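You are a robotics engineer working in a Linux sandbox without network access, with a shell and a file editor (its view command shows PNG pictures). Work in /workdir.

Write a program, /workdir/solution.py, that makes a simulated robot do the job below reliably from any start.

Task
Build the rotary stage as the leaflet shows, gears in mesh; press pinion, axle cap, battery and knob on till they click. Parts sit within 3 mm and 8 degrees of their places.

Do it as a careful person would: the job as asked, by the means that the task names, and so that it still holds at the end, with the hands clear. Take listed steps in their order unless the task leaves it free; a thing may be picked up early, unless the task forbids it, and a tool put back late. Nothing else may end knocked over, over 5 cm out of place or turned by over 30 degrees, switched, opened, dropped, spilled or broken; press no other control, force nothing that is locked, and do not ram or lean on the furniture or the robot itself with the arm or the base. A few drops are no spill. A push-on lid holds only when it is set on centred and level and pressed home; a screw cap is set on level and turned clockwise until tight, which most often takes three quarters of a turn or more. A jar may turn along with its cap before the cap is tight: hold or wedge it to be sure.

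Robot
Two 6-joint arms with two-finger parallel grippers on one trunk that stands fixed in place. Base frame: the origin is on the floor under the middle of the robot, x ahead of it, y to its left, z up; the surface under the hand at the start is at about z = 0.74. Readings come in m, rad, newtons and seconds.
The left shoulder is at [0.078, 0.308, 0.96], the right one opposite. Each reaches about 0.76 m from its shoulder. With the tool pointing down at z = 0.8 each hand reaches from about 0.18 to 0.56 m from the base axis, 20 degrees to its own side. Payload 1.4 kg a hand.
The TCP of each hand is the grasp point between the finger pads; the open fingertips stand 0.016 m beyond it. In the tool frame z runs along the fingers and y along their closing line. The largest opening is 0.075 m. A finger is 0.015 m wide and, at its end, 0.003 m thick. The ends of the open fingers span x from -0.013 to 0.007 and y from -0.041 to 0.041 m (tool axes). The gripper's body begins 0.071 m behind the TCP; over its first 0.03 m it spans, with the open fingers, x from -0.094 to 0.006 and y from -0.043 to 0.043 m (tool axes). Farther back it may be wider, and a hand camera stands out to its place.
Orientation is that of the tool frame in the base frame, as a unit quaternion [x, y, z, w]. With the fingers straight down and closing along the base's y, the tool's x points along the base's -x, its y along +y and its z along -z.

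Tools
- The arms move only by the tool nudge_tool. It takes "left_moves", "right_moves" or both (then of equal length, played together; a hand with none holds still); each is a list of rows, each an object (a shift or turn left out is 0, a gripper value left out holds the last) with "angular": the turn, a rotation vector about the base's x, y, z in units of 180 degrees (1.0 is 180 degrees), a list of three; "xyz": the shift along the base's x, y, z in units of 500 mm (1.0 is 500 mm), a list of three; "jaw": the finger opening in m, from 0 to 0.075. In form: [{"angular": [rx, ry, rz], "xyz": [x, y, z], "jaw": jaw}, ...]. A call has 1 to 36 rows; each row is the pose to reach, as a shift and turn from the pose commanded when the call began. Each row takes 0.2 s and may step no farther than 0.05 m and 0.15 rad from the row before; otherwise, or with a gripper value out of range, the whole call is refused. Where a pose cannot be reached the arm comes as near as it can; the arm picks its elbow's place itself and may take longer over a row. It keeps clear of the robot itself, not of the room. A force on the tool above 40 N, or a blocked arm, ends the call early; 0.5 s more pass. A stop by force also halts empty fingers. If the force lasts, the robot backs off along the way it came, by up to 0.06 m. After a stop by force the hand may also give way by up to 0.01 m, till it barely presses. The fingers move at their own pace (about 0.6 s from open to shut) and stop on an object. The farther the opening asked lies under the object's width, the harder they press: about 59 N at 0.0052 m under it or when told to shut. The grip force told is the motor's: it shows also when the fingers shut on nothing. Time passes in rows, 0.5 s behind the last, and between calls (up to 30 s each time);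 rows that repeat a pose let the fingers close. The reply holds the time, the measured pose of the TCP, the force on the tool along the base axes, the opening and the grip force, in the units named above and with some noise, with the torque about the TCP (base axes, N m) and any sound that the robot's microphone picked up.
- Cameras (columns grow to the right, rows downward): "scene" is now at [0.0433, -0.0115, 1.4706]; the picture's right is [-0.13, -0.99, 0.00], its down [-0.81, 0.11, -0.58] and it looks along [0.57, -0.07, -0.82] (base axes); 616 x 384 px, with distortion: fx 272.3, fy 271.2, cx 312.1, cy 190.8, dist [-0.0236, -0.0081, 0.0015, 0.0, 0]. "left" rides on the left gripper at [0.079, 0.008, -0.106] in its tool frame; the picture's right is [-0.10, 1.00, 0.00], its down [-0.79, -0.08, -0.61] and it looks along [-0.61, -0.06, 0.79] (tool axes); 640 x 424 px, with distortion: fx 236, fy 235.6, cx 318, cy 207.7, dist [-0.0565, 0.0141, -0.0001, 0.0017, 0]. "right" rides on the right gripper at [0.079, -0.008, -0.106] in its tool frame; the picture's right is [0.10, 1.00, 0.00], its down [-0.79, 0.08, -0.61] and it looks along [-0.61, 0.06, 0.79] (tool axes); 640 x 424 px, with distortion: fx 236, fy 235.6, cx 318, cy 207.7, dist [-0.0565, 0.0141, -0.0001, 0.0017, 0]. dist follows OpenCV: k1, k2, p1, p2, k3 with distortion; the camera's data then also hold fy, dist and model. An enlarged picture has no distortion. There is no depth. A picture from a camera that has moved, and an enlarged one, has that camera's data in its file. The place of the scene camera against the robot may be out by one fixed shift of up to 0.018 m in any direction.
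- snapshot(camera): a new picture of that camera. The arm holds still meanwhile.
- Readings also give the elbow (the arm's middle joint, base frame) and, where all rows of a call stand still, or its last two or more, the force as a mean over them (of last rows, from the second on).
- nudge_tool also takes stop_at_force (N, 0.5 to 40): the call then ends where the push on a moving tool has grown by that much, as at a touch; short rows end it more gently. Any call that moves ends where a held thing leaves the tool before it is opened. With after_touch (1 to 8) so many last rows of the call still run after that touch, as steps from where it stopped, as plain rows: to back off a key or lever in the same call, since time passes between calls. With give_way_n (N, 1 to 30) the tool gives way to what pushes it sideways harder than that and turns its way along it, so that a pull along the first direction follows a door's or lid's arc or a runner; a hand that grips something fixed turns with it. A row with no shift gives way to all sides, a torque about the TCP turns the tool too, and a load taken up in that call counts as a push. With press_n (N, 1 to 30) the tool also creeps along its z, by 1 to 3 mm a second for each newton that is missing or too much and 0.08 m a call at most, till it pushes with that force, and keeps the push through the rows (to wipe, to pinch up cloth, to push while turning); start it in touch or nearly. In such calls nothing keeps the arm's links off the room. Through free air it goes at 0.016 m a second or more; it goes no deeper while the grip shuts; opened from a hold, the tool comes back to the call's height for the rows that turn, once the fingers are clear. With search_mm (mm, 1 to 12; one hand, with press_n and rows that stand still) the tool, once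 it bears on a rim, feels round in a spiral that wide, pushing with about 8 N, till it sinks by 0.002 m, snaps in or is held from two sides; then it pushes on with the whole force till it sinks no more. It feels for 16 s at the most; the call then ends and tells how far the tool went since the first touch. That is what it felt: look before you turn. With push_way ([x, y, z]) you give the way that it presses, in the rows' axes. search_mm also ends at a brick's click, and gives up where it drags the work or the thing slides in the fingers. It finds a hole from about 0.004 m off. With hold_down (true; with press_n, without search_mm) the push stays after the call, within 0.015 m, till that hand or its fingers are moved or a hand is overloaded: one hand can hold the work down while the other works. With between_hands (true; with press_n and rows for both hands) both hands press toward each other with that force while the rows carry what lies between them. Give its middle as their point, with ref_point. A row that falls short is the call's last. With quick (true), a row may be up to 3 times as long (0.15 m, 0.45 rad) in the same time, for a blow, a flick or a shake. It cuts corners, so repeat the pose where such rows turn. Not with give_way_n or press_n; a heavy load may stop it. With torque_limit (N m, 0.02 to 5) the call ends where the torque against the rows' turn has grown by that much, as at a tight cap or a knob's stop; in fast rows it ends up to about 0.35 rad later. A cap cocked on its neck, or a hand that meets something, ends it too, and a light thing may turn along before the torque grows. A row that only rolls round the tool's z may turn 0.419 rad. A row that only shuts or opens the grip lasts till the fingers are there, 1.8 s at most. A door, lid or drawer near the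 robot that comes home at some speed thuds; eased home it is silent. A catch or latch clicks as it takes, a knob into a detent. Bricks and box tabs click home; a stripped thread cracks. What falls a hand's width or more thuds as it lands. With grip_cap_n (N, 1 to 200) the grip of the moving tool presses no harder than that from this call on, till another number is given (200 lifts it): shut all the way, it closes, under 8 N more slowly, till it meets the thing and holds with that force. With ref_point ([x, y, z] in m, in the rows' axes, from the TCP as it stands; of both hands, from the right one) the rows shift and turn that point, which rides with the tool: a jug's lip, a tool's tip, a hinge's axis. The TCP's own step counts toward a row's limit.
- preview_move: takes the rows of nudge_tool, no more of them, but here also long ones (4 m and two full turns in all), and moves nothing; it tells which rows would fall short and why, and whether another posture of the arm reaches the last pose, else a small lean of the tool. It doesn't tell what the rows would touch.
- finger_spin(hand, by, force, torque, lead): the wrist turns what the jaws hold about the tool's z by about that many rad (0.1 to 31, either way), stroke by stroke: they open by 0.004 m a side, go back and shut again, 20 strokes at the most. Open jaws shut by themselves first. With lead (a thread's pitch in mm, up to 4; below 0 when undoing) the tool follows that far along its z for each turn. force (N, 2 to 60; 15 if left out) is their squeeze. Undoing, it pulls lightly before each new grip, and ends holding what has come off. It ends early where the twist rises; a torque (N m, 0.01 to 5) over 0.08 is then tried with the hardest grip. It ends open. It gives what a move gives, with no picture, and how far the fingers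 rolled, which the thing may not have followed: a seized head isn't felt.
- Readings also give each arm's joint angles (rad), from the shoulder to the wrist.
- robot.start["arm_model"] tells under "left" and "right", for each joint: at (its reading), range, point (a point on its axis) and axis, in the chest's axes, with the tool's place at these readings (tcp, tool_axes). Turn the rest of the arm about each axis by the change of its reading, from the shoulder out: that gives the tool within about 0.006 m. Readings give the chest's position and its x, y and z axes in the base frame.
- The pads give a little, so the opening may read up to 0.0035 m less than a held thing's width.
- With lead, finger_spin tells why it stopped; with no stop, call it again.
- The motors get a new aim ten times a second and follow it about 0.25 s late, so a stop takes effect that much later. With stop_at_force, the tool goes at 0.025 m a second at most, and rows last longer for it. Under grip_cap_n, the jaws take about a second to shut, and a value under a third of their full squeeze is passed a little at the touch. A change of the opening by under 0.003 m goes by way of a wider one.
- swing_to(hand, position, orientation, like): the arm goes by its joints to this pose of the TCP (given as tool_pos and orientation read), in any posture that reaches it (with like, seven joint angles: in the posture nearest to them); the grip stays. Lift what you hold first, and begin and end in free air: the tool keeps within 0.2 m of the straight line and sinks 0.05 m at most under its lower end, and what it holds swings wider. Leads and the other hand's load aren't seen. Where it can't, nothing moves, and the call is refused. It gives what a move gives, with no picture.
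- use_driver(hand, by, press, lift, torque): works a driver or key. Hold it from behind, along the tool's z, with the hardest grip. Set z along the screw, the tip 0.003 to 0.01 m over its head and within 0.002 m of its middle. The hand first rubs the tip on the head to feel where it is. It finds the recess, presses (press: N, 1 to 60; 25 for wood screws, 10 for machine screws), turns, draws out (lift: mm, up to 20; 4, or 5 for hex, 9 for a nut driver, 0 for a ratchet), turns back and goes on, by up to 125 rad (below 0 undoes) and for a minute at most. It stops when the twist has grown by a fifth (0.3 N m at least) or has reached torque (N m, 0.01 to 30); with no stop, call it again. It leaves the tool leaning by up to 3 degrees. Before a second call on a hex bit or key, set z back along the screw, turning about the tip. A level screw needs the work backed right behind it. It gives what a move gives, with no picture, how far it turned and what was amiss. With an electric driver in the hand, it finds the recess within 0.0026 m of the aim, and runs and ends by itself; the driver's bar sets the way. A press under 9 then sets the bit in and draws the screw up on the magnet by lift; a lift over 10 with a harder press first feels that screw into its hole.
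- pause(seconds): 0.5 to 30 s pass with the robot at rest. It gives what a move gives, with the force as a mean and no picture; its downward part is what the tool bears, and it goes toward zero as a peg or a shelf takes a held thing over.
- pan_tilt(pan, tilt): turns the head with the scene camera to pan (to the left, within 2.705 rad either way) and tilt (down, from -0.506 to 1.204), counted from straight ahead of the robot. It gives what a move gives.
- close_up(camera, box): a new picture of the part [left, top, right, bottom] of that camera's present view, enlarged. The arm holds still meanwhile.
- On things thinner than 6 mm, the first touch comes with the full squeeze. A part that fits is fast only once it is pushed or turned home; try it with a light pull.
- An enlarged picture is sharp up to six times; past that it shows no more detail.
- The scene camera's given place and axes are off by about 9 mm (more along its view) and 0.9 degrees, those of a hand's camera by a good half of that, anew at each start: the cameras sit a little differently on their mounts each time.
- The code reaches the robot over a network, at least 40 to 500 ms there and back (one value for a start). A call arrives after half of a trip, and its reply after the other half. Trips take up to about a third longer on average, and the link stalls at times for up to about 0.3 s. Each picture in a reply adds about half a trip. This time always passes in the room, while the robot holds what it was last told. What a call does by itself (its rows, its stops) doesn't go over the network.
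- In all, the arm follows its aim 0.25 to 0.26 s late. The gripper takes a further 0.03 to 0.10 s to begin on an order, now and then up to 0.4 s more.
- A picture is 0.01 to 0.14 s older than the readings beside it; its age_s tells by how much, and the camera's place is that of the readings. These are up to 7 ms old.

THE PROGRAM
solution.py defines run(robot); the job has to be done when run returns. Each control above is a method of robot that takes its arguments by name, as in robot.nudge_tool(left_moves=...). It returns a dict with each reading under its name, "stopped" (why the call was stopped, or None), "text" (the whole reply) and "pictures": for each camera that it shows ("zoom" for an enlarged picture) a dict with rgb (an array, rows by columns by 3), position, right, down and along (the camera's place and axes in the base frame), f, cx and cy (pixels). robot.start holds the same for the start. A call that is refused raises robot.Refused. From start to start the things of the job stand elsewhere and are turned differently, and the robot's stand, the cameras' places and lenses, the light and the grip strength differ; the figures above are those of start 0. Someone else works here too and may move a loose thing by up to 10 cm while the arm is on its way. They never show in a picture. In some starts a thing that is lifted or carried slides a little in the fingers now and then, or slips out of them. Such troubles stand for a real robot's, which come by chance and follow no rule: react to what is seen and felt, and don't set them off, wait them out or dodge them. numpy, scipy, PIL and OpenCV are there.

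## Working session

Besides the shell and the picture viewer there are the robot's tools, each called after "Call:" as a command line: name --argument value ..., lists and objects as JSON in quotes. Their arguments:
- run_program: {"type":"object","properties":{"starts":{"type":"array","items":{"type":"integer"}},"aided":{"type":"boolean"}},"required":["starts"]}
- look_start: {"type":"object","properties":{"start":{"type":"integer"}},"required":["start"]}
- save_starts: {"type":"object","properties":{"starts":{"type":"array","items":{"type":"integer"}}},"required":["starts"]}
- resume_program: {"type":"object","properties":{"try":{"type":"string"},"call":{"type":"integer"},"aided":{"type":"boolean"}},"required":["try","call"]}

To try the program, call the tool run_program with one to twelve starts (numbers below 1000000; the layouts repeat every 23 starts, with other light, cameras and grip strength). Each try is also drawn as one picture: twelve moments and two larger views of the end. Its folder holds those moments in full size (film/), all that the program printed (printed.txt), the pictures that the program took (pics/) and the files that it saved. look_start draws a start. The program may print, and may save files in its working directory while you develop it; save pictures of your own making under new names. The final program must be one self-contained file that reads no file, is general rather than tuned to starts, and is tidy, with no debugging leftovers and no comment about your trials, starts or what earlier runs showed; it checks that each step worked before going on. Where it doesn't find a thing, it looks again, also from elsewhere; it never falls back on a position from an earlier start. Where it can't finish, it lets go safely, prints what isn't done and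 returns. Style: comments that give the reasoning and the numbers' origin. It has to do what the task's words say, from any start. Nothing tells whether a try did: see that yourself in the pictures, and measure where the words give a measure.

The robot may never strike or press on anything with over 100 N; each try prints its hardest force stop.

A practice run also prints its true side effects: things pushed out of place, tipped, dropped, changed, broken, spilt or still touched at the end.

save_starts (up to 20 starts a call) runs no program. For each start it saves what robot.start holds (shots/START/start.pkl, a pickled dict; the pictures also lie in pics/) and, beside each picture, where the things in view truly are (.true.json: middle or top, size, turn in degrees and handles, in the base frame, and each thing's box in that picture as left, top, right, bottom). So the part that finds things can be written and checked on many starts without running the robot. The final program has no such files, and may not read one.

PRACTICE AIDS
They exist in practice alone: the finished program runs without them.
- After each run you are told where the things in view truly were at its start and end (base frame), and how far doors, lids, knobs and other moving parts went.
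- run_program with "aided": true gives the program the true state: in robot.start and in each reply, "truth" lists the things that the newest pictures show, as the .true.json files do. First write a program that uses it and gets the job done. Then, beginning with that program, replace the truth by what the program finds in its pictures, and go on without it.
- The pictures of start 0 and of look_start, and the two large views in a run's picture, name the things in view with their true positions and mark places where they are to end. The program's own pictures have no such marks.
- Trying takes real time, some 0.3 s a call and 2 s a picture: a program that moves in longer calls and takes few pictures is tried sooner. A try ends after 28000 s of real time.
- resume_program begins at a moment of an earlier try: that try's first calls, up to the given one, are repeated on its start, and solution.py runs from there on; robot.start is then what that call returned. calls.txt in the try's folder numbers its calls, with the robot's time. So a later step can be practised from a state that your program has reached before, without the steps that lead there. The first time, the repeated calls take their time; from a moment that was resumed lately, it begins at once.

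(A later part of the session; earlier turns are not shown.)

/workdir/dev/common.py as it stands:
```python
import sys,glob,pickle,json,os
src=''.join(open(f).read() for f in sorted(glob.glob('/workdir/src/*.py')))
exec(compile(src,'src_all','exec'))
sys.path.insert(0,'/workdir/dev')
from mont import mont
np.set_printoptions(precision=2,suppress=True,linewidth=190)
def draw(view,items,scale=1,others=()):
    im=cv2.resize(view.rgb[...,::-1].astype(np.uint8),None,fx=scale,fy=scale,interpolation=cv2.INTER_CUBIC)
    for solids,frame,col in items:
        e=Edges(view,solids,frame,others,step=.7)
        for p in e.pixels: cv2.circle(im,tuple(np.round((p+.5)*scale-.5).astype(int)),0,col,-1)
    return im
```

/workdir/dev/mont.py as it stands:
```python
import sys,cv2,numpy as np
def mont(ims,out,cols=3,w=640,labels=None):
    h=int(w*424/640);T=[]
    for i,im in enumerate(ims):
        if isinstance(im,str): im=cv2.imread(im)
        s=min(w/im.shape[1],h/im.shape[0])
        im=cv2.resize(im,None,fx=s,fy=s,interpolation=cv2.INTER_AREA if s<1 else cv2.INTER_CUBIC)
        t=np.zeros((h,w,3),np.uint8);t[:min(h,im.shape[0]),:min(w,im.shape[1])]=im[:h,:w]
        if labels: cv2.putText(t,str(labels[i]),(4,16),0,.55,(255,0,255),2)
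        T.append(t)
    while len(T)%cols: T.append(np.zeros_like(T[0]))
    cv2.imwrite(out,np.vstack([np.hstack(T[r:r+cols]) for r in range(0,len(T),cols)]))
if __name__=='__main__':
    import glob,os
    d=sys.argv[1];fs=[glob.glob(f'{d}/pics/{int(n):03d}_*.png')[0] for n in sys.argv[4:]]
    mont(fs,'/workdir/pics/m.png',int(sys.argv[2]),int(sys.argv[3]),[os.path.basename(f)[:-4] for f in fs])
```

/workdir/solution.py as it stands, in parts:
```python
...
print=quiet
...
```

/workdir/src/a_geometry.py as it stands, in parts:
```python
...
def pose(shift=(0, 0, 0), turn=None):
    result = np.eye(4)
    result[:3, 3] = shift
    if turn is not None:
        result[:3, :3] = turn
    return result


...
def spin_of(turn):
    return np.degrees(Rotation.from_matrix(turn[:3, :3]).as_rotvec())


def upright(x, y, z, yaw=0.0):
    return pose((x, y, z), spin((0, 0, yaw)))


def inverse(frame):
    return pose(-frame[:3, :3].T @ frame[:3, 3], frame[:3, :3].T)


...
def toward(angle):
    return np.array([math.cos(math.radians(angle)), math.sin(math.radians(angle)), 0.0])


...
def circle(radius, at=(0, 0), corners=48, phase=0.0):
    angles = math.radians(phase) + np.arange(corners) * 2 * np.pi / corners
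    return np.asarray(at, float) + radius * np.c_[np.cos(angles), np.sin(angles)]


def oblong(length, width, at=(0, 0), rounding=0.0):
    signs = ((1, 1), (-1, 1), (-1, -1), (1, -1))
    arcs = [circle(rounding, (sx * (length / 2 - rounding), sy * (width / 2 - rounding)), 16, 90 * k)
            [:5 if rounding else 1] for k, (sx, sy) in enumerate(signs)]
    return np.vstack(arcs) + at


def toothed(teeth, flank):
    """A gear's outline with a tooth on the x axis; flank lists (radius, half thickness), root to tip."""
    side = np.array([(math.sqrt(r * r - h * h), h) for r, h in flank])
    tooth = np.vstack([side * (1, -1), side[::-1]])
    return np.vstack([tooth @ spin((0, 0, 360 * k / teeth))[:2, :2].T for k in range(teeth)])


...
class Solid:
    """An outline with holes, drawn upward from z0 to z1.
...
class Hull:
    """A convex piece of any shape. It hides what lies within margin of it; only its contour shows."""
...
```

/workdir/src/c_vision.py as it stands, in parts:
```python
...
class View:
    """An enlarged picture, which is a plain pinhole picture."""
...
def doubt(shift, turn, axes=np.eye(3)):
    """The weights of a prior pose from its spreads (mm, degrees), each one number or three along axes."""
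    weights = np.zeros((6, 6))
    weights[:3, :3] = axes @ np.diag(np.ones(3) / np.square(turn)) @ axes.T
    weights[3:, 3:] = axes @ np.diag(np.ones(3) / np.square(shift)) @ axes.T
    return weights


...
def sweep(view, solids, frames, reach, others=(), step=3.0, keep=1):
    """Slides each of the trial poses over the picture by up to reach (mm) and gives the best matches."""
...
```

```bash
cd /workdir && cat solution.py | tail -90; cat dev/calbase.py dev/calparts.py dev/calfing2.py
```

```text
import numpy as np, cv2, pickle, time
from scipy.spatial.transform import Rotation as Rot
np.set_printoptions(precision=4,suppress=True,linewidth=170)
def Rz(a): c,s=np.cos(a),np.sin(a); return np.array([[c,-s,0],[s,c,0],[0,0,1.]])
def Ry(a): c,s=np.cos(a),np.sin(a); return np.array([[c,0,s],[0,1,0],[-s,0,c]])
DOWN=np.diag([-1.,1,-1])
def tool_R(yaw,tilt): return Rz(np.radians(yaw))@Ry(-np.radians(tilt))@DOWN
class B:
    def __init__(s,robot): s.r=robot; s.last=robot.start; s.log=[]
    def pose(s,h): return np.array(s.last[h+'_tool_pos']),Rot.from_quat(s.last[h+'_orientation']).as_matrix()
    def call(s,name,tag='',**k):
        r=getattr(s.r,name)(**k)
        s.log.append((name,tag,k,r))
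        if 'right_tool_pos' in r: s.last=r
        return r
    def rel(s,h,d=(0,0,0),w=(0,0,0),jaw=None,step=.03,hold=1,**k):
        d=np.array(d,float);w=np.array(w,float)
        n=int(max(1,np.ceil(np.linalg.norm(d)/step),np.ceil(np.linalg.norm(w)/.12)))
        rows=[{'xyz':list(d*i/n/.5),'angular':list(w*i/n/np.pi)} for i in list(range(1,n+1))+[n]*hold]
        if jaw is not None:
            for r in rows: r['jaw']=jaw
        return s.call('nudge_tool',**{h+'_moves':rows},**k)
    def go(s,h,p,R,jaw=None,n=1,**k):
        for i in range(n):
            p0,R0=s.pose(h)
            r=s.rel(h,np.array(p)-p0,Rot.from_matrix(R@R0.T).as_rotvec(),jaw,**k)
            p0,R0=s.pose(h)
            print(h,'go err mm',(p0-p)*1e3,'deg',np.degrees(Rot.from_matrix(R0@R.T).as_rotvec()),'F',r[h+'_ft_force'],r['stopped'])
        return r
    def save(s,n='log.pkl'): pickle.dump(s.log,open(n,'wb'))
def quiet(*a,**k): pass
def box_at(pic,p,half):
    q=np.array([pic['right'],pic['down'],pic['along']])@(np.array(p)-pic['position'])
    u=pic['f']*q[0]/q[2]+pic['cx'];v=pic['f']*q[1]/q[2]+pic['cy'];H,W=pic['rgb'].shape[:2]
    hw=half*pic['f']/q[2];hh=hw*H/W
    u=np.clip(u,hw,W-hw);v=np.clip(v,hh,H-hh)
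    return [int(u-hw),int(v-hh),int(u+hw),int(v+hh)]
def hand_pic(b,h):
    p,R=b.pose(h);s=b.r.start;p0=np.array(s[h+'_tool_pos']);R0=Rot.from_quat(s[h+'_orientation']).as_matrix()
    pic=dict(s['pictures'][h]);D=R@R0.T
    for k in ('right','down','along'): pic[k]=D@pic[k]
    pic['position']=p+D@(pic['position']-p0);return pic
print=quiet
def run(robot):
    import os
    t0=time.time()
    b=B(robot);T={t['name']:t for t in robot.start['truth']}
    c=np.array(T['stage base']['centre']);by=T['stage base']['yaw']
    h='left' if c[1]>0.02 else 'right';o='left' if h=='right' else 'right';sy=.3 if h=='left' else -.3
    b.log.append(('info','',dict(h=h,c=c,yaw=by),robot.start))
    b.go(o,[.25,-sy*1.4,.98],tool_R(0,0))
    spot=c+Rz(np.radians(by))@[-.045,.04,0];spot[2]=.753
    yaw=np.degrees(np.arctan2(spot[1]-sy,spot[0]-.06));r=np.hypot(spot[1]-sy,spot[0]-.06);t_=max(0,(r-.46)*240)
    def pic(tag): b.call('close_up',tag=tag,camera=h,box=[120,0,520,265])
    b.go(h,spot+[0,0,.12],tool_R(yaw,t_),jaw=.075)
    b.call('close_up',tag='eye',camera=h,box=[220,120,440,266])
    for dy,dt in ((0,0),(60,10),(-60,10),(0,30)):
        b.go(h,spot+[0,0,.08],tool_R(yaw+dy,t_+dt),jaw=0);pic('pose')
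    for tilt in (t_,35):
        R=tool_R(yaw,tilt);b.go(h,spot+[0,0,.05],R,n=2);pic('hover')
        if tilt==t_:
          rad=Rz(np.radians(yaw))
          for d in ([2,0,0],[2,0,0],[-2,0,0],[-2,0,0],[-2,0,0],[0,2,0],[0,-2,0],[0,-2,0]):
            b.rel(h,rad@np.array(d)*1e-3,tag='step');pic('step')
          for d in ([1,0,0],[-1,0,0],[-1,0,0],[0,1,0],[0,-1,0],[0,0,1],[0,0,-1],[0,0,0]):
            rows=[]
            for k,a in enumerate((1,-1,.75,-.75,.55,-.55,.35,-.35,.15,0,0)):
                rows.append({'xyz':list(rad@(np.array(d)*1e-3+a*np.array([.004,.003,.003]))/.5),'angular':list(rad@np.radians(a*np.array([.5,.5,1.]))/np.pi)})
            b.call('nudge_tool',tag='dither',**{h+'_moves':rows})
        b.go(h,spot+[0,0,.025],R,n=1);pic('low')
        for i in range(14):
            r=b.rel(h,[0,0,-.003],tag='press')
            if i%4==3: pic('press')
            if r['stopped'] or r[h+'_ft_force'][2]>25: break
        b.rel(h,[0,0,.08])
    b.log.append(('time','',dict(t0=t0,t1=time.time()),{}))
    b.save()
from common import *
G=dict(T=10,half=100,fil=2.5,round=4,k1x=6.1,k1y=69.7,k2x=-66.5,k2y=-24,k3x=47,k3y=-52,kr=13.7,ki=10.8,kz=22,spx=0,spy=0,spr=4.9,spz=50,
 axx=46.8,axy=27,axr=3,axz=54,shr=6.5,shz=34,knx=80,kny=-80,knr=3,knz=29,hxr=7.5,hxz=17,hxp=30,
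 mx=63.3,my=-1.6,ml=43.5,mw=33.3,mt=3,mg=17,mz=22,bx=-28.3,by=-75,bl=82.5,bw=27.8,bt=3,bg=32.5,bz=22,sc=87.5,scr=3.2,scz=11.5)
def cradle(x,y,l,w,t,g,z0,z):
    c=np.array([(g/2,w/2),(g/2,w/2-t),(l/2-t,w/2-t),(l/2-t,t-w/2),(g/2,t-w/2),(g/2,-w/2),(l/2,-w/2),(l/2,w/2)])
    return [Solid(c*s+(x,y),z0,z) for s in (1,-1)]
def model(g):
    g=type('G',(),g);T=g.T
    S=[Solid(oblong(2*g.half,2*g.half,rounding=g.round),0,T,fillet=g.fil,foot_fillet=g.fil,crease=None,foot=BRIGHT)]
    for at in ((g.k1x,g.k1y),(g.k2x,g.k2y),(g.k3x,g.k3y)): S.append(Solid(circle(g.kr,at),T,g.kz,[circle(g.ki,at)]))
    m=dict(rim=EITHER,crease=None,side=DARK,fillet=.5)
    S+=[Solid(circle(g.spr,(g.spx,g.spy)),T,g.spz,**m),Solid(circle(g.axr,(g.axx,g.axy)),g.shz,g.axz,**m),Solid(circle(g.shr,(g.axx,g.axy)),T,g.shz,rim=EITHER,side=DARK),
        Solid(circle(g.knr,(g.knx,g.kny)),g.hxz,g.knz,**m),Solid(circle(g.hxr,(g.knx,g.kny),6,g.hxp),T,g.hxz,rim=DARK,crease=EITHER,side=DARK,foot=DARK)]
    S+=cradle(g.mx,g.my,g.ml,g.mw,g.mt,g.mg,T,g.mz)+cradle(g.bx,g.by,g.bl,g.bw,g.bt,g.bg,T,g.bz)
    for sx,sy in ((1,1),(-1,1),(-1,-1)): S.append(Solid(circle(g.scr,(sx*g.sc,sy*g.sc)),T,g.scz,rim=DARK,crease=None,foot=DARK))
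    return S
if __name__=='__main__':
  W=upright(468,-55,740,-90);groups=[]
  L=pickle.load(open('../runs/005_start4/log.pkl','rb'))
  b=[View(r['pictures']['zoom']) for n,t,k,r in L if t=='base']
  groups=[b[i:i+3] for i in range(0,len(b),3)]
  L=pickle.load(open('../runs/004_start4/log.pkl','rb'))
  groups+=[[View(r['pictures']['zoom'])] for n,t,k,r in L if n=='close_up' and k['camera']=='right']
  j=json.load(open('../runs/003_start4/pics/008_zoom.json'));j['rgb']=cv2.imread('../runs/003_start4/pics/008_zoom.png')[...,::-1];groups.append([View(j)])
  S=model(G);F=[]
  import time
  for g in groups:
    t=time.time();pr=inverse(g[0].camera)@W
    s,fr=sweep(g[0],S,[pr],20)[0]
    f=Fit(g,S,pr,doubt(10,3),np.zeros(3),(6,3,2,1,.7),begin=fr);F.append(f.frame)
    c=W@inverse(f.frame);print(f'{s:.2f} {f.share:.2f} {f.found:.0f}',c[:3,3]-g[0].camera[:3,3],spin_of(c[:3,:3]@g[0].camera[:3,:3].T),f'{time.time()-t:.2f}')
  free=[k for k in G if k not in('half','T','hxp')]
  for it in range(6):
    S=model(G);rows=[];reach=1.2 if it<3 else .6
    Sd=[model({**G,k:G[k]+1e-4}) for k in free]
    for gi,g in enumerate(groups):
      for v in g:
        if v.f<300: continue
        e=Edges(v,S,F[gi],(),1.13);px=max(2,reach*v.f/np.median(e.depths));off,w=e.seek(px)
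        dark=v.colours(e.pixels[:,None]+e.normals[:,None]*np.array([-6,6])[:,None]).mean(2).min(1)<75
        w=w*np.clip(1-(off/px)**2,0,1)**2*np.where(dark,0,1)
        J=np.zeros((len(off),len(free)+6*len(groups)));eye=inverse(F[gi])[:3,3]
        for k,Sk in enumerate(Sd):
            P=np.vstack([s.edges(eye,1.13) for s in Sk])
            if len(P)!=len(e.keep): continue
            J[:,k]=np.einsum('ij,ij->i',v.pixels(carry(F[gi],P[e.keep,:3]))-e.pixels,e.normals)/1e-4
        J[np.abs(J)>50]=0
        for k in range(6):
            d=np.zeros(6);d[k]=1e-3
            J[:,len(free)+6*gi+k]=np.einsum('ij,ij->i',v.pixels(carry(F[gi]@pose(d[3:],spin(d[:3])),e.points))-e.pixels,e.normals)/1e-3
        rows.append(np.c_[J,off]*np.sqrt(w)[:,None])
    A=np.vstack(rows);H=A[:,:-1].T@A[:,:-1]+np.eye(A.shape[1]-1)*1.;x=np.linalg.solve(H,A[:,:-1].T@A[:,-1])
    for k,n in enumerate(free): G[n]+=x[k]
    for gi in range(len(groups)): d=x[len(free)+6*gi:][:6];F[gi]=F[gi]@pose(d[3:],spin(d[:3]))
    print('rms',A[:,-1].std())
  sd=np.sqrt(np.diag(np.linalg.inv(H)))
  print(' '.join(f'{k}={G[k]:.2f}({sd[i]:.2f})' for i,k in enumerate(free)))
  S=model(G)
  mont([draw(groups[gi][vi],[(S,F[gi],(0,0,255))],1.5) for gi,vi in ((4,1),(4,2),(3,2),(12,0))],'../pics/m.png',2,960)
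from bundle import *
def col(c,**k): return dict(dict(rim=c,foot=c,side=c,crease=BRIGHT),**k)
def gear(n,g,c,holes=(),**k): return Solid(toothed(n,[(g['r0'],g['h0']),(g['r0']+.5*(g['r2']-g['r0']),g['h1']),(g['r0']+.78*(g['r2']-g['r0']),g['h15']),(g['r2'],g['h2'])]),0,g['t'],holes,**col(c,**k))
M={
'axle cap':(lambda g:[Solid(circle(8),0,g['h'],fillet=g['f'],foot_fillet=g['ff'],**col('green',crease=None))],dict(h=12,f=1.5,ff=.5),0),
'brass bush':(lambda g:[Solid(circle(9),0,g['h'],[circle(g['b'])],fillet=.3,foot_fillet=.3,**col('yellow'))],dict(h=24,b=5.5),0),
'roller post':(lambda g:[Solid(circle(10),0,g['h'],foot_fillet=.5,**col(DARK,crease=None)),Solid(circle(g['b']),g['h'],g['bz'],rim=BRIGHT,crease=BRIGHT)],dict(h=42,b=5.3,bz=45),0),
'speed knob':(lambda g:[Solid(circle(10.25),0,g['h1'],**col('orange',crease=None)),Solid(circle(g['r']),g['h1'],g['h'],fillet=g['f'],**col('orange',crease=None,foot=None))],dict(h1=11,r=9.7,h=17,f=1.5),0),
'gear motor':(lambda g:[Solid(oblong(36,g['w']),0,g['h'],rim=EITHER,crease=EITHER,foot=EITHER,side=EITHER),Solid(circle(g['c'],(g['x'],0)),g['h'],g['ch'],**col('yellow',crease=None)),Solid(circle(g['s'],(g['x'],0)),g['ch'],g['sh'],rim=EITHER,crease=None,side=EITHER)],dict(w=26,h=21,c=5.5,ch=22.5,s=2.5,sh=33,x=0),0),
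'stage battery':(lambda g:[Solid(oblong(75,g['w']),0,g['h'],**col(DARK,crease=EITHER))],dict(w=21,h=24),0),
'red pinion':(lambda g:[gear(10,{**g,'r2':17.4},'red'),Solid(circle(g['hub']),g['t'],g['h'],fillet=.5,**col('red',rim=EITHER,foot=None,side=None))],dict(r0=11.3,h0=1.9,h1=2,h15=1.3,h2=.5,t=10,hub=7,h=18),10),
'yellow idler gear':(lambda g:[gear(12,{**g,'r2':20.4},'yellow',[circle(g['b'])])],dict(r0=14.3,h0=1.9,h1=2,h15=1.3,h2=.5,t=10,b=3.5),12),
'blue drive gear':(lambda g:[gear(24,{**g,'r2':38.4},'blue'),Solid(circle(g['hub']),g['t'],g['h'],[circle(g['b'])],rim=EITHER,crease=BRIGHT)],dict(r0=32.3,h0=1.9,h1=2,h15=1.3,h2=.5,t=10,hub=15,h=24,b=7.5),24),
'stage platter':(lambda g:[Solid(circle(85,corners=96),0,g['t'],[oblong(g['l'],g['w'],(s*g['x'],0),g['rr']) for s in (1,-1)],rim=DARK,foot=DARK,crease=None,bore=EITHER)],dict(t=8,l=26,w=28,x=30,rr=4),0),
}
T={}
for t in json.load(open('../shots/4/pics/000_scene.true.json'))['things']: T.setdefault(t['name'],t)
L=pickle.load(open('../runs/005_start4/log.pkl','rb'))
ims=[]
extra={'yellow idler gear':[13,53],'speed knob':[14,19],'blue drive gear':[13],'stage platter':[]}
for n,(model,G,teeth) in M.items():
    t=T[n];W=upright(t['centre'][0]*1e3,t['centre'][1]*1e3,760 if 'platter' in n else 740,t['yaw'])
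    groups=[[View(r['pictures']['zoom'])] for nm,tag,k,r in L if tag==n]
    if n=='yellow idler gear': groups=[[loadview('../runs/003_start4/pics/011_zoom')],[loadview('../runs/004_start4/pics/042_zoom')],[loadview('../runs/004_start4/pics/014_zoom')],[View(L[13][3]['pictures']['zoom'])]]
    if n=='stage platter': groups+=[[loadview('../runs/003_start4/pics/009_zoom')]]
    S=model(G);F=[];sh=[]
    groups=[g for g in groups if g[0].holds(g[0].pixels((inverse(g[0].camera)@W)[:3,3]),25)]
    for g in groups:
        pr=inverse(g[0].camera)@W;far=pr[2,3]>500
        ys=np.arange(-.5,.5,.1)*360/teeth if teeth else [0]
        s,fr=sweep(g[0],S,[pr@upright(0,0,0,y) for y in ys],45 if far else 15,step=1.5)[0]
        f=Fit(g,S,fr,doubt(10,2),fr[:3,3],(5,3,2,1,.7),step=.7);F.append(f.frame);sh.append(round(float(f.share),2))
        if teeth: sh.append(round(wrap(heading((g[0].camera@f.frame)[:3,0])-t['yaw'],360/teeth),1))
    print(n,sh,end=' ')
    G,F=bundle(model,G,list(G),groups,F,nodark=False,step=.53,priors=[30,30,1,0,0,0])
    for g,f in list(zip(groups,F))[:2]:
        c=g[0].pixels(carry(f,[0,0,8]))*2;h=int(2.6*max(s.radius+3 for s in S)*g[0].f/f[2,3]+ (90 if 'post' in n else 20))
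        im=draw(g[0],[(model(G),f,(255,0,255))],2);x,y=c.astype(int)
        ims.append(im[max(0,y-h):y+h,max(0,x-h*3//2):x+h*3//2])
mont(ims,'../pics/m.png',4,480)
from bundle import *
L=pickle.load(open('../runs/005_start4/log.pkl','rb'))
def toolpose(r,h): return pose(1e3*np.array(r[h+'_tool_pos']),Rotation.from_quat(r[h+'_orientation']).as_matrix())
G=dict(ta=2.3,yp=0,xk=10,zk=-8,tk=6,xm=-32,zm=-12,xr=18,zr=-50,tr=20,yr=1.5,xb=-7,dz=0.)
def fingers(g,w):
    g=type('G',(),g);S=[]
    tip=[(5,g.yp,16),(5,g.ta,16),(g.xb,g.yp,16),(g.xb,g.ta,16)];knee=[(g.xk,g.yp,g.zk),(g.xk,g.tk,g.zk),(g.xm,g.yp,g.zm),(g.xm,g.tk,g.zm)]
    root=[(g.xr,g.yr,g.zr),(g.xr,g.tr,g.zr),(-50,g.yr,-33),(-50,g.tr,g.zr)]
    for s in (1,-1):
        S+=[Hull((np.array(p,float)+(0,w/2,0))*(1,s,1),DARK) for p in (tip+knee,knee+root)]
    return S
data=[];w=75
for i,(n,t,k,r) in enumerate(L):
    if 'right_grip_width' in r: w=r['right_grip_width']*1e3;last=r
    if i in (5,10,15,20,32,39,53,66,70,78): 
        v=View(r['pictures']['zoom']);data.append((v,w))
        if i==5: T0=inverse(v.camera)@toolpose(last,'right')
from scipy.optimize import least_squares
def marks(G,T,reach):
    out=[]
    for v,w in data:
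        e=Edges(v,fingers(G,w),T,(),1.);off,wt=e.seek(max(2,reach*v.f/120))
        ok=(wt>.9)&(e.points[:,2]>-38);out.append(((e.pixels+off[:,None]*e.normals)[ok],e.normals[ok]))
    return out
# shift first
best=sweep(data[0][0],fingers(G,75),[pose(T0[:3,3]*(s-1))@T0 for s in (.92,.96,1,1.04,1.08)],10,step=1.)[0];T=best[1];print(best[0])
keys=list(G)
for reach in (3,2,1.5,1):
    Mk=marks(G,T,reach);T1=T
    def res(x):
        g=dict(zip(keys,x[6:]));Tt=T1@pose(x[3:6],spin(x[:3]));r=[]
        for (v,w),(p,n) in zip(data,Mk):
            if not len(p): continue
            e=Edges(v,fingers(g,w),Tt,(),.5)
            d=p[:,None]-e.pixels[None];j=(np.linalg.norm(d,axis=2)+20*(n@e.normals.T<.7)).argmin(1)
            r.append(np.einsum('ij,ij->i',p-e.pixels[j],e.normals[j]))
        r.append(spin_of(Tt[:3,:3]@T0[:3,:3].T)*10);r.append((x[6:]-np.array([G0[k] for k in keys]))*.5)
        return np.concatenate(r)
    G0=dict(ta=2.3,yp=0,xk=10,zk=-8,tk=6,xm=-32,zm=-12,xr=18,zr=-50,tr=20,yr=1.5,xb=-7,dz=0.)
    x0=np.r_[np.zeros(6),[G[k] for k in keys]]
    jac=lambda x:np.array([(res(x+np.eye(len(x))[i]*.02)-res(x))/.02 for i in range(len(x))]).T
    r=res(x0);J=jac(x0);W=1/(1+(r/(reach*2))**2);W[-len(keys)-3:]=1
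    x=x0-np.linalg.lstsq(J*W[:,None],r*W,rcond=None)[0]
    G=dict(zip(keys,x[6:]));T=T1@pose(x[3:6],spin(x[:3]));print(np.median(np.abs(r)),end=' ')
print({k:round(float(v),2) for k,v in G.items()});print(inverse(T)[:3,3],inverse(T0)[:3,3],spin_of(T[:3,:3]@T0[:3,:3].T))
mont([draw(v,[(fingers(G,w),T,(0,0,255))],1.5) for v,w in [data[i] for i in (0,1,3,7)]],'../pics/m.png',2,800)
def tri(obs):
    def r(p): return np.concatenate([data[i][0].pixels(carry(T,[p[0],s*(p[1]+data[i][1]/2),p[2]]))-np.array(uv)/1.25 for i,s,uv in obs])
    o=least_squares(r,[5,5,0]);return o.x,np.abs(o.fun).max()
print('tip',tri([(0,-1,(182,207)),(0,1,(612,240)),(3,-1,(391,224)),(3,1,(411,225))]))
print('knee',tri([(0,-1,(108,293)),(0,1,(678,328)),(3,-1,(363,312)),(3,1,(441,316))]))
print('root',tri([(7,-1,(171,375)),(7,1,(608,366))]))
print('root2',tri([(7,-1,(200,335)),(1,-1,(105,520))]))
def on(i,s,uv,y):
    v,w=data[i];d=inverse(T)[:3,:3]@v.rays(np.array(uv)/1.25);c=inverse(T)[:3,3];return c+d*(s*(w/2+y)-c[1])/d[1]
print([on(0,1,uv,0) for uv in ((597,243),(585,285),(585,400),(588,525))],[on(7,1,uv,1) for uv in ((471,260),(470,330),(471,385))])
c=inverse(T)[:3,3]
for uv in ((185,400),(235,480),(300,525),(560,450),(530,500),(400,365),(400,400)):
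    d=inverse(T)[:3,:3]@data[7][0].rays(np.array(uv)/1.25);print(uv,c+d*(-62-c[2])/d[2],c+d*(5-c[0])/d[0])
```

```bash
cd /workdir && cat > src/b_models.py <<'EOF'


# ---------------------------------------------------------------- the kit and the gripper

# All sizes were measured on the kit. The base's frame lies on the middle of the plate's top, with x to
# the right and y away as the leaflet draws it. A part's frame lies on the middle of its foot.

TABLE = -13.0  # the plate is 10 mm thick and stands on 3 mm feet
SPINDLE, AXLE, DIAL = (0.0, 0.0), (46.94, 27.1), (79.0, -79.0)
MOTOR, BATTERY = (62.53, -2.21), (-28.0, -74.0)
SOCKETS = [tuple(70 * toward(angle)[:2]) for angle in (85, 200, 312)]


def cradle(at, length, width, gap, height, wall=2.88):
    """Two brackets that leave a gap for the fingers in the middle of each long side."""
    x, y = length / 2, width / 2
    bracket = np.array([(gap / 2, y), (gap / 2, y - wall), (x - wall, y - wall), (x - wall, wall - y),
                        (gap / 2, wall - y), (gap / 2, -y), (x, -y), (x, y)])
    return [Solid(bracket * sign + at, 0, height) for sign in (1, -1)]


def pin(radius, at, z0, z1):
    return Solid(circle(radius, at), z0, z1, fillet=0.5, rim=EITHER, crease=UNSEEN, side=DARK)


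BASE = [Solid(oblong(200, 200, rounding=4), -10, 0, fillet=3.5, foot_fillet=3.5, crease=UNSEEN, foot=BRIGHT),
        *[Solid(circle(13.42, at), 0, 10, [circle(10.42, at)]) for at in SOCKETS],
        *cradle(MOTOR, 42.8, 32.8, 16.35, 11), *cradle(BATTERY, 81.9, 27.9, 32.3, 9),
        pin(5, SPINDLE, 0, 35.8), pin(3, AXLE, 23.8, 41.2), pin(3, DIAL, 6, 16.2),
        Solid(circle(6.87, AXLE), 0, 23.8, rim=EITHER, side=DARK),
        Solid(circle(8, DIAL, 6, 30), 0, 6, rim=DARK, crease=EITHER, side=DARK, foot=DARK),
        *[Solid(circle(3.3, at), 0, 1.5, rim=DARK, crease=UNSEEN, foot=DARK)
          for at in ((87, 87), (-87, 87), (-87, -87))]]


def dyed(colour, **others):
    return {"rim": colour, "foot": colour, "side": colour, **others}


def gear(teeth, root, tip, colour, holes=()):
    flank = [(root + share * (tip - root), half) for share, half in ((0, 2.05), (.5, 1.88), (.78, 1.3), (1, .53))]
    return Solid(toothed(teeth, flank), 0, 9.5, holes, **dyed(colour))


SHAPES = {
    "bush": [Solid(circle(9), 0, 24, [circle(5.5)], 0.3, 0.3, **dyed("yellow"))],
    "motor": [Solid(oblong(36, 26), 0, 21.8, **dyed(EITHER, crease=EITHER)),
              Solid(circle(5.8), 21.8, 24.2, **dyed("yellow", crease=UNSEEN)),
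              Solid(circle(2.5), 24.2, 33, rim=EITHER, crease=UNSEEN, side=EITHER)],
    "pinion": [gear(10, 11.58, 17.4, "red"), Solid(circle(7.27), 9.5, 17.6, fillet=0.5, rim=EITHER)],
    "idler": [gear(12, 14.6, 20.4, "yellow", [circle(3.4)])],
    "cap": [Solid(circle(8), 0, 11.7, fillet=1.3, foot_fillet=0.5, **dyed("green", crease=UNSEEN))],
    "gear": [gear(24, 32.47, 38.4, "blue"), Solid(circle(15.93), 9.5, 23.4, [circle(8.5)], rim=EITHER)],
    "post": [Solid(circle(10), 0, 41.6, foot_fillet=0.5, **dyed(DARK, crease=UNSEEN)), Solid(circle(5.1), 41.6, 44.3)],
    "battery": [Solid(oblong(75, 20.8), 0, 23.6, **dyed(DARK, crease=EITHER))],
    "knob": [Solid(circle(10.25), 0, 11, **dyed("orange", crease=UNSEEN)),
             Solid(circle(9.8), 11, 17, fillet=1.5, **dyed("orange", crease=UNSEEN, foot=UNSEEN))],
    "platter": [Solid(circle(85, corners=96), 0, 7.3, [oblong(25.8, 28.1, (x, 0), 4) for x in (30, -30)],
                      rim=DARK, foot=DARK, crease=UNSEEN, bore=EITHER)],
}


def fingers(opening, shows=UNSEEN, margin=0.0):
    """Both fingers in the tool's frame, each as two wedges; rows are (x, thickness, z)."""
    tip = [(5, 1.9, 15.8), (-6.5, 1.9, 15.8)]
    knee = [(6, 6, -13), (-28, 6, -13)]
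    root = [(6, 24, -58), (-55, 30, -58), (-55, 18, -42)]
    wedges = [np.array([(x, y + opening / 2, z) for x, thick, z in rows for y in (0, thick)])
              for rows in (tip + knee, knee + root)]
    return [Hull(wedge * (1, side, 1), shows if k == 0 else UNSEEN, margin)
            for side in (1, -1) for k, wedge in enumerate(wedges)]
EOF
cat > dev/an6.py <<'EOF'
from common import *
def toolpose(r,h): return pose(1e3*np.array(r[h+'_tool_pos']),Rotation.from_quat(r[h+'_orientation']).as_matrix())
for st in sys.argv[1:]:
    L=pickle.load(open(f'../runs/006_start{st}/log.pkl','rb'))
    info=L[0][2];h=info['h'];W=upright(info['c'][0]*1e3,info['c'][1]*1e3,753,info['yaw']);print('=====',st,info)
    last=None;ims=[]
    for n,t,k,r in L[1:-1]:
        if h+'_tool_pos' in r: 
            last=r;T=toolpose(r,h)
            if t in('press','dither'): print('   ',t,T[:3,3],spin_of(T[:3,:3]@np.diag([-1,1,-1.])),'F',r[h+'_ft_force'],r['stopped'] or '')
        if n=='close_up' and t!='eye':
            v=View(r['pictures']['zoom']);pr=inverse(v.camera)@W
            oth=[(fingers(last[h+'_grip_width']*1e3,margin=4),inverse(v.camera)@T)]
            s,fr=sweep(v,BASE,[pr],25,oth)[0]
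            f=Fit([v],BASE,pr,doubt(15,4),np.zeros(3),(8,6,3,2,1,.7),oth,begin=fr)
            c=W@inverse(f.frame);Tt=c@inverse(v.camera)@T
            print(f'{t:6s} {s:.2f} {f.share:.2f}','read',T[:3,3],'true-read tcp',Tt[:3,3]-T[:3,3],'rot',spin_of(c[:3,:3]@v.camera[:3,:3].T),'sd',np.sqrt(np.diag(f.spread)))
            if t in('pose','press'): ims.append(draw(v,[(BASE,f.frame,(0,0,255))],1,oth))
    mont(ims[:9],f'../pics/m{st}.png',3,600)
EOF
cd dev && python3 an6.py 8
```

```text
===== 8 {'h': 'left', 'c': array([0.47, 0.2 , 0.77]), 'yaw': -90.0}
pose   0.21 0.99 read [505.  239.5 831.2] true-read tcp [-1.27  1.72 -0.67] rot [-1.81  3.24  4.58] sd [0.02 0.02 0.02 0.09 0.09 0.04]
pose   0.27 0.97 read [509.9 241.2 832.8] true-read tcp [ 1.39  2.5  -2.99] rot [-2.25  2.74  4.21] sd [0.03 0.03 0.02 0.11 0.1  0.04]
pose   0.13 0.97 read [508.6 241.  832.4] true-read tcp [-5.15  6.27 -3.39] rot [-1.86  4.35  4.48] sd [0.02 0.02 0.01 0.08 0.08 0.04]
pose   0.31 0.95 read [507.5 238.3 832.4] true-read tcp [-1.87  3.81 -7.36] rot [-3.49  3.8   2.92] sd [0.02 0.02 0.02 0.07 0.08 0.04]
hover  0.25 0.99 read [505.9 240.4 801.2] true-read tcp [-0.95  3.98 -0.71] rot [-1.86  3.18  4.82] sd [0.02 0.02 0.02 0.07 0.07 0.03]
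step   0.23 0.99 read [508.9 239.8 803.3] true-read tcp [-0.84  4.04 -0.21] rot [-1.92  3.1   4.8 ] sd [0.02 0.02 0.02 0.07 0.08 0.04]
step   0.25 0.98 read [510.5 239.9 803.2] true-read tcp [-0.54  3.94 -0.39] rot [-1.94  3.07  4.78] sd [0.02 0.02 0.02 0.07 0.08 0.04]
step   0.25 0.99 read [506.3 240.1 800.2] true-read tcp [-1.04  4.19 -0.93] rot [-1.84  3.25  4.83] sd [0.02 0.02 0.02 0.07 0.07 0.03]
step   0.23 0.98 read [505.  239.9 801. ] true-read tcp [-1.1   4.13 -0.82] rot [-1.84  3.25  4.84] sd [0.02 0.02 0.01 0.07 0.07 0.03]
step   0.23 0.99 read [502.5 240.2 801.3] true-read tcp [-1.14  4.42 -0.95] rot [-1.85  3.29  4.85] sd [0.02 0.02 0.01 0.07 0.07 0.03]
step   0.23 0.98 read [502.2 241.9 800.5] true-read tcp [-1.09  2.28 -0.72] rot [-1.85  3.25  4.64] sd [0.02 0.02 0.01 0.07 0.07 0.03]
step   0.23 0.98 read [502.2 240.3 800.5] true-read tcp [-0.97  4.11 -0.84] rot [-1.85  3.26  4.82] sd [0.02 0.02 0.01 0.07 0.07 0.03]
step   0.24 0.99 read [502.7 238.2 801. ] true-read tcp [-0.92  4.29 -0.79] rot [-1.85  3.22  4.82] sd [0.02 0.02 0.01 0.07 0.07 0.03]
    dither [505.6 238.8 803.2] [ 0.23  0.34 -7.34] F [-6.4, 0.5, 1.1] 
    dither [506.  239.4 803.4] [ 0.34  0.11 -7.45] F [0.3, -0.2, -0.3] 
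    dither [503.7 238.7 802.8] [ 0.34  0.23 -7.57] F [0.7, 0.0, 0.3] 
    dither [504.  239.1 803. ] [ 0.23  0.11 -7.45] F [-5.9, 0.7, 0.8] 
    dither [503.8 238.7 803.5] [ 0.23  0.   -7.57] F [-3.3, 0.4, -0.6] 
    dither [503.1 239.8 802.1] [ 0.23  0.34 -7.45] F [-0.4, -0.2, -0.7] 
    dither [503.5 238.7 802.5] [ 0.11  0.34 -7.57] F [-0.7, 0.3, -0.4] 
    dither [502.8 238.3 801.9] [ 0.34  0.57 -7.34] F [2.6, -0.2, 0.9] 
low    0.30 0.98 read [507.2 240.1 779.2] true-read tcp [-0.97  2.16 -0.09] rot [-1.8   3.15  4.55] sd [0.02 0.02 0.01 0.06 0.06 0.03]
    press [507.6 240.2 775.6] [ 0.23 -0.11 -7.57] F [-1.9, 0.7, 2.3] 
    press [509.  239.9 772.5] [ 0.23 -0.23 -7.57] F [-0.1, -0.3, 1.4] 
    press [507.3 240.7 769.5] [ 0.23  0.   -7.57] F [1.0, -1.2, 0.3] 
    press [507.8 241.1 767.1] [ 0.23  0.   -7.57] F [-1.9, -0.2, 2.7] 
press  0.32 0.97 read [507.8 241.1 767.1] true-read tcp [-1.19  1.93  0.3 ] rot [-1.75  3.24  4.56] sd [0.03 0.02 0.02 0.06 0.07 0.03]
    press [507.8 241.  766.8] [ 0.23 -0.11 -7.57] F [0.6, 0.0, 5.0] 
    press [507.7 240.4 766. ] [ 0.23  0.   -7.68] F [-2.3, 0.1, 7.2] 
    press [507.9 240.6 765.3] [ 0.23  0.23 -7.57] F [-3.9, 0.3, 10.2] 
    press [507.7 239.5 764.6] [ 0.23  0.11 -7.68] F [5.1, -1.1, 15.7] 
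press  0.31 0.97 read [507.7 239.5 764.6] true-read tcp [-0.65  3.8   2.55] rot [-1.77  3.13  4.7 ] sd [0.03 0.02 0.02 0.06 0.07 0.03]
    press [507.4 240.4 764. ] [ 0.11  0.   -7.57] F [5.0, -0.4, 19.7] 
    press [507.3 240.3 762.9] [ 0.11  0.11 -7.57] F [-0.8, -0.1, 21.3] 
    press [506.9 240.2 762.7] [ 0.11  0.23 -7.68] F [-0.5, 0.0, 24.2] 
    press [505.5 240.1 761. ] [ 0.11  0.8  -7.68] F [1.9, -0.4, 26.9] 
press  0.32 0.97 read [505.5 240.1 761. ] true-read tcp [1.62 2.87 6.37] rot [-1.81  2.61  4.71] sd [0.03 0.02 0.02 0.06 0.07 0.03]
hover  0.26 0.94 read [508.4 240.  802.9] true-read tcp [-1.41  2.53 -8.59] rot [-3.55  3.9   2.45] sd [0.02 0.02 0.01 0.05 0.05 0.03]
low    0.28 0.94 read [509.1 239.8 784. ] true-read tcp [-0.49  2.94 -7.72] rot [-3.68  3.77  2.42] sd [0.02 0.02 0.01 0.04 0.05 0.03]
    press [508.6 239.4 780.9] [ -2.33 -35.29  -7.45] F [0.1, 0.5, 1.7] 
    press [508.8 239.4 776.7] [ -2.45 -35.43  -7.46] F [-0.3, -0.2, 1.7] 
    press [508.8 239.9 775.3] [ -2.33 -35.55  -7.34] F [-2.4, 1.1, 8.2] 
    press [508.6 239.7 774. ] [ -2.33 -35.44  -7.34] F [-6.4, 1.5, 14.8] 
press  0.32 0.95 read [508.6 239.7 774. ] true-read tcp [-0.4   3.06 -6.1 ] rot [-3.69  3.59  2.4 ] sd [0.02 0.02 0.02 0.04 0.04 0.03]
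    press [508.4 240.1 773.2] [ -2.45 -35.44  -7.34] F [-9.3, 0.6, 20.6] 
    press [508.1 239.4 772.2] [ -2.45 -35.43  -7.46] F [-13.2, 2.7, 29.0] 
```

```bash
cd /workdir/dev && python3 an6.py 9 14 | cut -c1-125
```

```text
===== 9 {'h': 'right', 'c': array([ 0.47, -0.06,  0.77]), 'yaw': -90.0}
pose   0.26 0.93 read [504.3 -11.9 831.1] true-read tcp [  1.61 -12.17 -11.11] rot [-3.86  2.94  1.87] sd [0.03 0.02 0.01 0.0
pose   0.38 0.96 read [510.8  -8.4 835.4] true-read tcp [ -1.36  -6.95 -10.97] rot [-3.65  2.29  2.04] sd [0.02 0.02 0.02 0.0
pose   0.20 0.95 read [507.5  -9.3 833.5] true-read tcp [  4.75 -15.14  -9.23] rot [-4.08  3.1   1.94] sd [0.02 0.02 0.01 0.0
pose   0.30 0.94 read [506.2 -12.  829.3] true-read tcp [  5.68  -7.05 -17.08] rot [-4.61  2.73  1.33] sd [0.02 0.02 0.01 0.0
hover  0.27 0.92 read [507.2 -10.7 801.5] true-read tcp [  1.64 -10.71 -10.68] rot [-3.83  2.85  2.06] sd [0.03 0.02 0.01 0.0
step   0.27 0.93 read [509.6  -9.  803.2] true-read tcp [  1.74 -11.1   -9.91] rot [-3.76  2.78  2.05] sd [0.03 0.02 0.01 0.0
step   0.30 0.92 read [511.9  -8.1 803.2] true-read tcp [  1.32 -10.69 -10.06] rot [-3.79  2.79  2.07] sd [0.03 0.02 0.01 0.0
step   0.27 0.92 read [507.  -10.5 798.7] true-read tcp [  1.32 -11.6  -11.12] rot [-3.83  2.93  2.04] sd [0.03 0.02 0.01 0.0
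step   0.27 0.93 read [505.8 -11.3 799.4] true-read tcp [  1.46 -11.3  -10.89] rot [-3.83  2.93  2.06] sd [0.03 0.02 0.01 0.0
step   0.27 0.93 read [503.9 -12.5 799.3] true-read tcp [  1.7  -11.35 -10.89] rot [-3.85  2.93  2.05] sd [0.03 0.02 0.01 0.0
step   0.30 0.94 read [502.9 -11.4 799.3] true-read tcp [  2.1  -12.52 -10.75] rot [-3.85  2.92  1.93] sd [0.03 0.02 0.01 0.0
step   0.29 0.94 read [504.2 -12.9 799.6] true-read tcp [  1.31 -10.77 -10.53] rot [-3.84  2.92  2.09] sd [0.03 0.02 0.01 0.0
step   0.28 0.92 read [504.9 -14.1 799.8] true-read tcp [  0.78  -9.97 -10.62] rot [-3.83  2.91  2.17] sd [0.03 0.02 0.01 0.0
    dither [507.6 -13.  802.5] [  5.01 -16.91  32.76] F [-5.5, -3.2, 0.0] 
    dither [506.8 -14.2 801.3] [  5.01 -16.91  32.76] F [1.9, 2.1, 0.1] 
    dither [505.7 -13.9 801.8] [  5.01 -16.79  32.77] F [1.4, 0.6, -1.2] 
    dither [506.3 -13.3 802.5] [  5.01 -17.02  32.76] F [1.5, 0.5, 0.6] 
    dither [506.1 -14.2 802.1] [  5.02 -17.03  32.54] F [2.4, 1.8, 0.4] 
    dither [505.9 -14.6 802.8] [  5.01 -16.91  32.76] F [1.2, 0.7, 0.3] 
    dither [505.4 -14.6 800.6] [  4.78 -16.91  32.77] F [-1.6, -1.9, -1.1] 
    dither [507.1 -13.5 803.1] [  5.13 -17.27  32.68] F [-5.1, -4.1, 0.7] 
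low    0.29 0.90 read [507.2 -11.  777.8] true-read tcp [  2.93 -12.4   -9.6 ] rot [-3.83  2.84  1.9 ] sd [0.03 0.02 0.01 0.0
    press [506.9 -11.  774.4] [  5.02 -16.92  33.02] F [-5.0, -3.1, 0.4] 
    press [507.1 -11.3 773.9] [  4.9  -16.9   32.88] F [5.3, 3.5, 6.7] 
    press [507.  -11.3 773.2] [  4.9  -16.92  32.91] F [-3.5, -2.7, 6.3] 
    press [506.4 -11.  772.4] [  4.9  -16.81  32.91] F [2.8, 0.9, 11.7] 
press  0.29 0.90 read [506.4 -11.  772.4] true-read tcp [  3.3  -12.55  -8.08] rot [-3.78  2.73  1.88] sd [0.03 0.02 0.01 0.0
    press [506.1 -11.  771.6] [  4.9  -16.81  32.91] F [2.3, 0.9, 16.5] 
    press [506.4 -11.3 770.9] [  4.9  -16.81  32.91] F [1.6, 0.8, 18.2] 
    press [506.3 -11.7 770.4] [  4.9  -16.81  32.91] F [0.4, -0.3, 20.2] 
    press [506.  -11.7 769.6] [  4.78 -16.9   32.88] F [0.0, 0.3, 23.5] 
press  0.31 0.91 read [506.  -11.7 769.6] true-read tcp [  3.7  -12.02  -4.91] rot [-3.69  2.49  1.91] sd [0.03 0.02 0.01 0.0
    press [506.3 -12.  768.8] [  4.78 -16.79  32.88] F [-5.3, -2.7, 28.0] 
hover  0.32 0.92 read [506.5 -10.9 803.4] true-read tcp [  4.52  -9.66 -14.37] rot [-4.37  2.77  1.6 ] sd [0.02 0.02 0.01 0.0
low    0.28 0.93 read [508.7 -10.  779.9] true-read tcp [  4.49  -9.23 -13.63] rot [-4.41  2.69  1.65] sd [0.02 0.02 0.01 0.0
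    press [508.6 -10.  778.6] [ 10.03 -34.23  31.75] F [-4.7, -2.5, 5.1] 
    press [508.4 -10.5 777.6] [ 10.02 -34.08  31.73] F [-4.7, -3.0, 9.9] 
    press [508.2 -10.3 776.8] [ 10.02 -34.08  31.73] F [-5.2, -3.9, 14.2] 
    press [508.2 -10.4 775.7] [ 10.03 -34.09  31.61] F [-9.7, -6.6, 19.8] 
press  0.29 0.94 read [508.2 -10.4 775.7] true-read tcp [  4.57  -8.7  -10.27] rot [-4.27  2.46  1.67] sd [0.02 0.02 0.01 0.0
    press [507.7 -10.1 775. ] [ 10.03 -33.97  31.73] F [-8.9, -4.9, 23.2] 
    press [507.6 -10.2 774. ] [  9.91 -33.86  31.74] F [-10.1, -6.3, 28.2] 
===== 14 {'h': 'left', 'c': array([0.47, 0.1 , 0.77]), 'yaw': -90.0}
pose   0.13 0.24 read [506.3 141.5 829.7] true-read tcp [11.51  3.25 -0.14] rot [ 2.07  8.73 -4.25] sd [0.06 0.07 0.05 0.28 0
pose   0.20 0.93 read [508.2 137.5 833.3] true-read tcp [-0.34  4.52 -4.37] rot [ 5.41  0.57 -5.27] sd [0.03 0.03 0.02 0.1  0
pose   0.10 0.96 read [509.2 140.7 836.7] true-read tcp [ 6.49 -2.42 -3.63] rot [ 4.25 -1.77 -5.19] sd [0.02 0.02 0.02 0.1  0
pose   0.18 0.95 read [507.2 140.  829. ] true-read tcp [ 5.02  1.47 -4.73] rot [ 6.33 -1.2  -2.83] sd [0.02 0.02 0.02 0.07 0
hover  0.15 0.32 read [508.5 139.9 804. ] true-read tcp [ 8.97  4.53 -3.05] rot [ 0.49  6.34 -5.59] sd [0.07 0.05 0.04 0.16 0
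step   0.16 0.33 read [510.2 139.4 803. ] true-read tcp [ 8.98  4.27 -2.87] rot [ 0.58  6.49 -5.57] sd [0.07 0.05 0.04 0.15 0
step   0.15 0.30 read [512.3 138.7 803. ] true-read tcp [ 7.81  3.98 -2.36] rot [ 0.98  6.68 -5.39] sd [0.07 0.06 0.04 0.2  0
step   0.14 0.32 read [508.5 139.5 800.6] true-read tcp [ 7.35  4.72 -4.24] rot [ 0.31  5.84 -5.64] sd [0.07 0.05 0.04 0.15 0
step   0.13 0.20 read [506.1 141.1 800.7] true-read tcp [1.4  2.26 3.54] rot [-0.81 -1.99 -1.71] sd [0.11 0.06 0.04 0.2  0.34
step   0.13 0.39 read [503.7 142.1 800.6] true-read tcp [-3.84  3.13 -0.71] rot [ 5.35 -3.47 -3.02] sd [0.07 0.06 0.03 0.18 0
step   0.13 0.99 read [504.4 143.1 800.8] true-read tcp [ 3.57  0.23 -4.31] rot [ 4.69 -0.67 -5.99] sd [0.03 0.02 0.02 0.07 0
step   0.14 0.34 read [505.3 140.7 802.2] true-read tcp [ 8.67  5.58 -3.41] rot [ 0.44  6.28 -5.48] sd [0.07 0.04 0.04 0.15 0
step   0.13 0.32 read [505.8 138.3 802.9] true-read tcp [ 9.56  4.52 -1.14] rot [ 1.95  8.95 -5.06] sd [0.07 0.06 0.04 0.22 0
    dither [506.5 137.8 803.7] [ -0.69  -3.8  -19.46] F [-3.4, 2.1, 0.0] 
    dither [505.1 138.2 803.2] [ -0.69  -3.34 -19.69] F [-4.5, 1.6, 0.9] 
    dither [503.  140.4 801.7] [ -0.46  -3.45 -19.58] F [-2.4, 0.2, -1.4] 
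    dither [504.2 139.  803.2] [ -0.69  -3.57 -19.46] F [2.2, -0.4, 0.5] 
    dither [504.6 139.2 803.5] [ -0.58  -3.69 -19.46] F [-5.2, 1.5, 1.1] 
    dither [504.3 139.1 804.2] [ -0.58  -3.45 -19.58] F [-5.0, 2.7, 0.2] 
    dither [503.1 139.2 801. ] [ -0.58  -3.45 -19.58] F [-0.9, 0.1, -0.8] 
    dither [505.2 138.8 804.1] [ -0.81  -3.8  -19.69] F [-5.6, 2.3, -0.1] 
low    0.20 0.29 read [507.  139.1 779. ] true-read tcp [-6.77  4.09 -0.69] rot [ 4.87 -4.56 -0.43] sd [0.1  0.09 0.06 0.25 0
    press [506.3 139.2 774.7] [ -0.69  -3.34 -19.69] F [-5.0, 0.7, 1.1] 
    press [507.1 139.2 772.1] [ -0.69  -3.45 -19.69] F [-0.4, 1.0, 1.3] 
    press [506.2 139.7 769. ] [ -0.69  -3.34 -19.58] F [-4.8, 1.3, 1.3] 
    press [506.3 139.4 766.9] [ -0.69  -3.34 -19.58] F [-0.2, -0.8, 2.9] 
press  0.21 0.41 read [506.3 139.4 766.9] true-read tcp [3.15 1.79 3.05] rot [-0.23  1.15 -5.75] sd [0.1  0.04 0.03 0.1  0.27
    press [506.3 139.7 766.4] [ -0.69  -3.57 -19.58] F [5.8, -2.1, 7.9] 
    press [505.9 139.9 765.8] [ -0.69  -3.57 -19.58] F [4.9, -3.0, 11.9] 
    press [506.  140.3 765.1] [ -0.69  -3.45 -19.58] F [-3.2, 0.3, 12.8] 
    press [505.8 140.2 764.3] [ -0.58  -3.34 -19.58] F [-2.1, 0.3, 16.8] 
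press  0.22 0.32 read [505.8 140.2 764.3] true-read tcp [6.18 5.39 1.53] rot [-0.69 -2.14 -1.14] sd [0.09 0.05 0.04 0.12 0.2 
    press [505.7 140.3 763.8] [ -0.58  -3.22 -19.58] F [1.7, -1.0, 20.4] 
    press [505.1 140.6 762.6] [ -0.58  -3.11 -19.58] F [0.6, -1.2, 24.2] 
    press [504.4 140.7 761.9] [ -0.46  -3.11 -19.69] F [-1.7, -0.8, 26.7] 
hover  0.21 0.24 read [507.2 139.9 802.7] true-read tcp [  2.14   6.48 -22.21] rot [-2.04 -3.7  -2.4 ] sd [0.05 0.05 0.06 0.1
low    0.19 0.27 read [509.4 140.3 781.9] true-read tcp [  1.62   3.29 -15.48] rot [-1.09  0.24 -2.72] sd [0.06 0.04 0.04 0.1
    press [509.6 140.7 778.6] [ -6.08 -35.09 -18.83] F [-2.2, 0.2, 0.7] 
    press [509.9 140.6 775.6] [ -6.08 -35.09 -18.83] F [-0.3, -0.4, 1.7] 
    press [509.2 140.6 773.1] [ -5.97 -34.98 -18.84] F [-2.3, 0.4, 0.8] 
    press [510.  140.3 769.9] [ -6.08 -35.09 -18.83] F [-0.7, -0.5, 1.5] 
press  0.18 0.30 read [510.  140.3 769.9] true-read tcp [ 3.44  1.85 -9.65] rot [-0.75  6.09 -2.98] sd [0.04 0.03 0.04 0.07 0
    press [510.1 140.6 768.7] [ -5.97 -35.09 -18.83] F [-6.4, 1.5, 8.0] 
    press [509.8 141.1 768.3] [ -5.97 -35.09 -18.83] F [-8.3, 1.0, 14.4] 
    press [509.8 141.2 767.1] [ -5.97 -34.98 -18.84] F [-11.4, 2.7, 20.8] 
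    press [510.  141.  766.1] [ -5.73 -34.73 -18.94] F [-15.2, 4.3, 28.0] 
press  0.18 0.34 read [510.  141.  766.1] true-read tcp [ 2.08  1.09 -9.66] rot [ 0.21 -0.29 -2.76] sd [0.05 0.04 0.04 0.08 0
```

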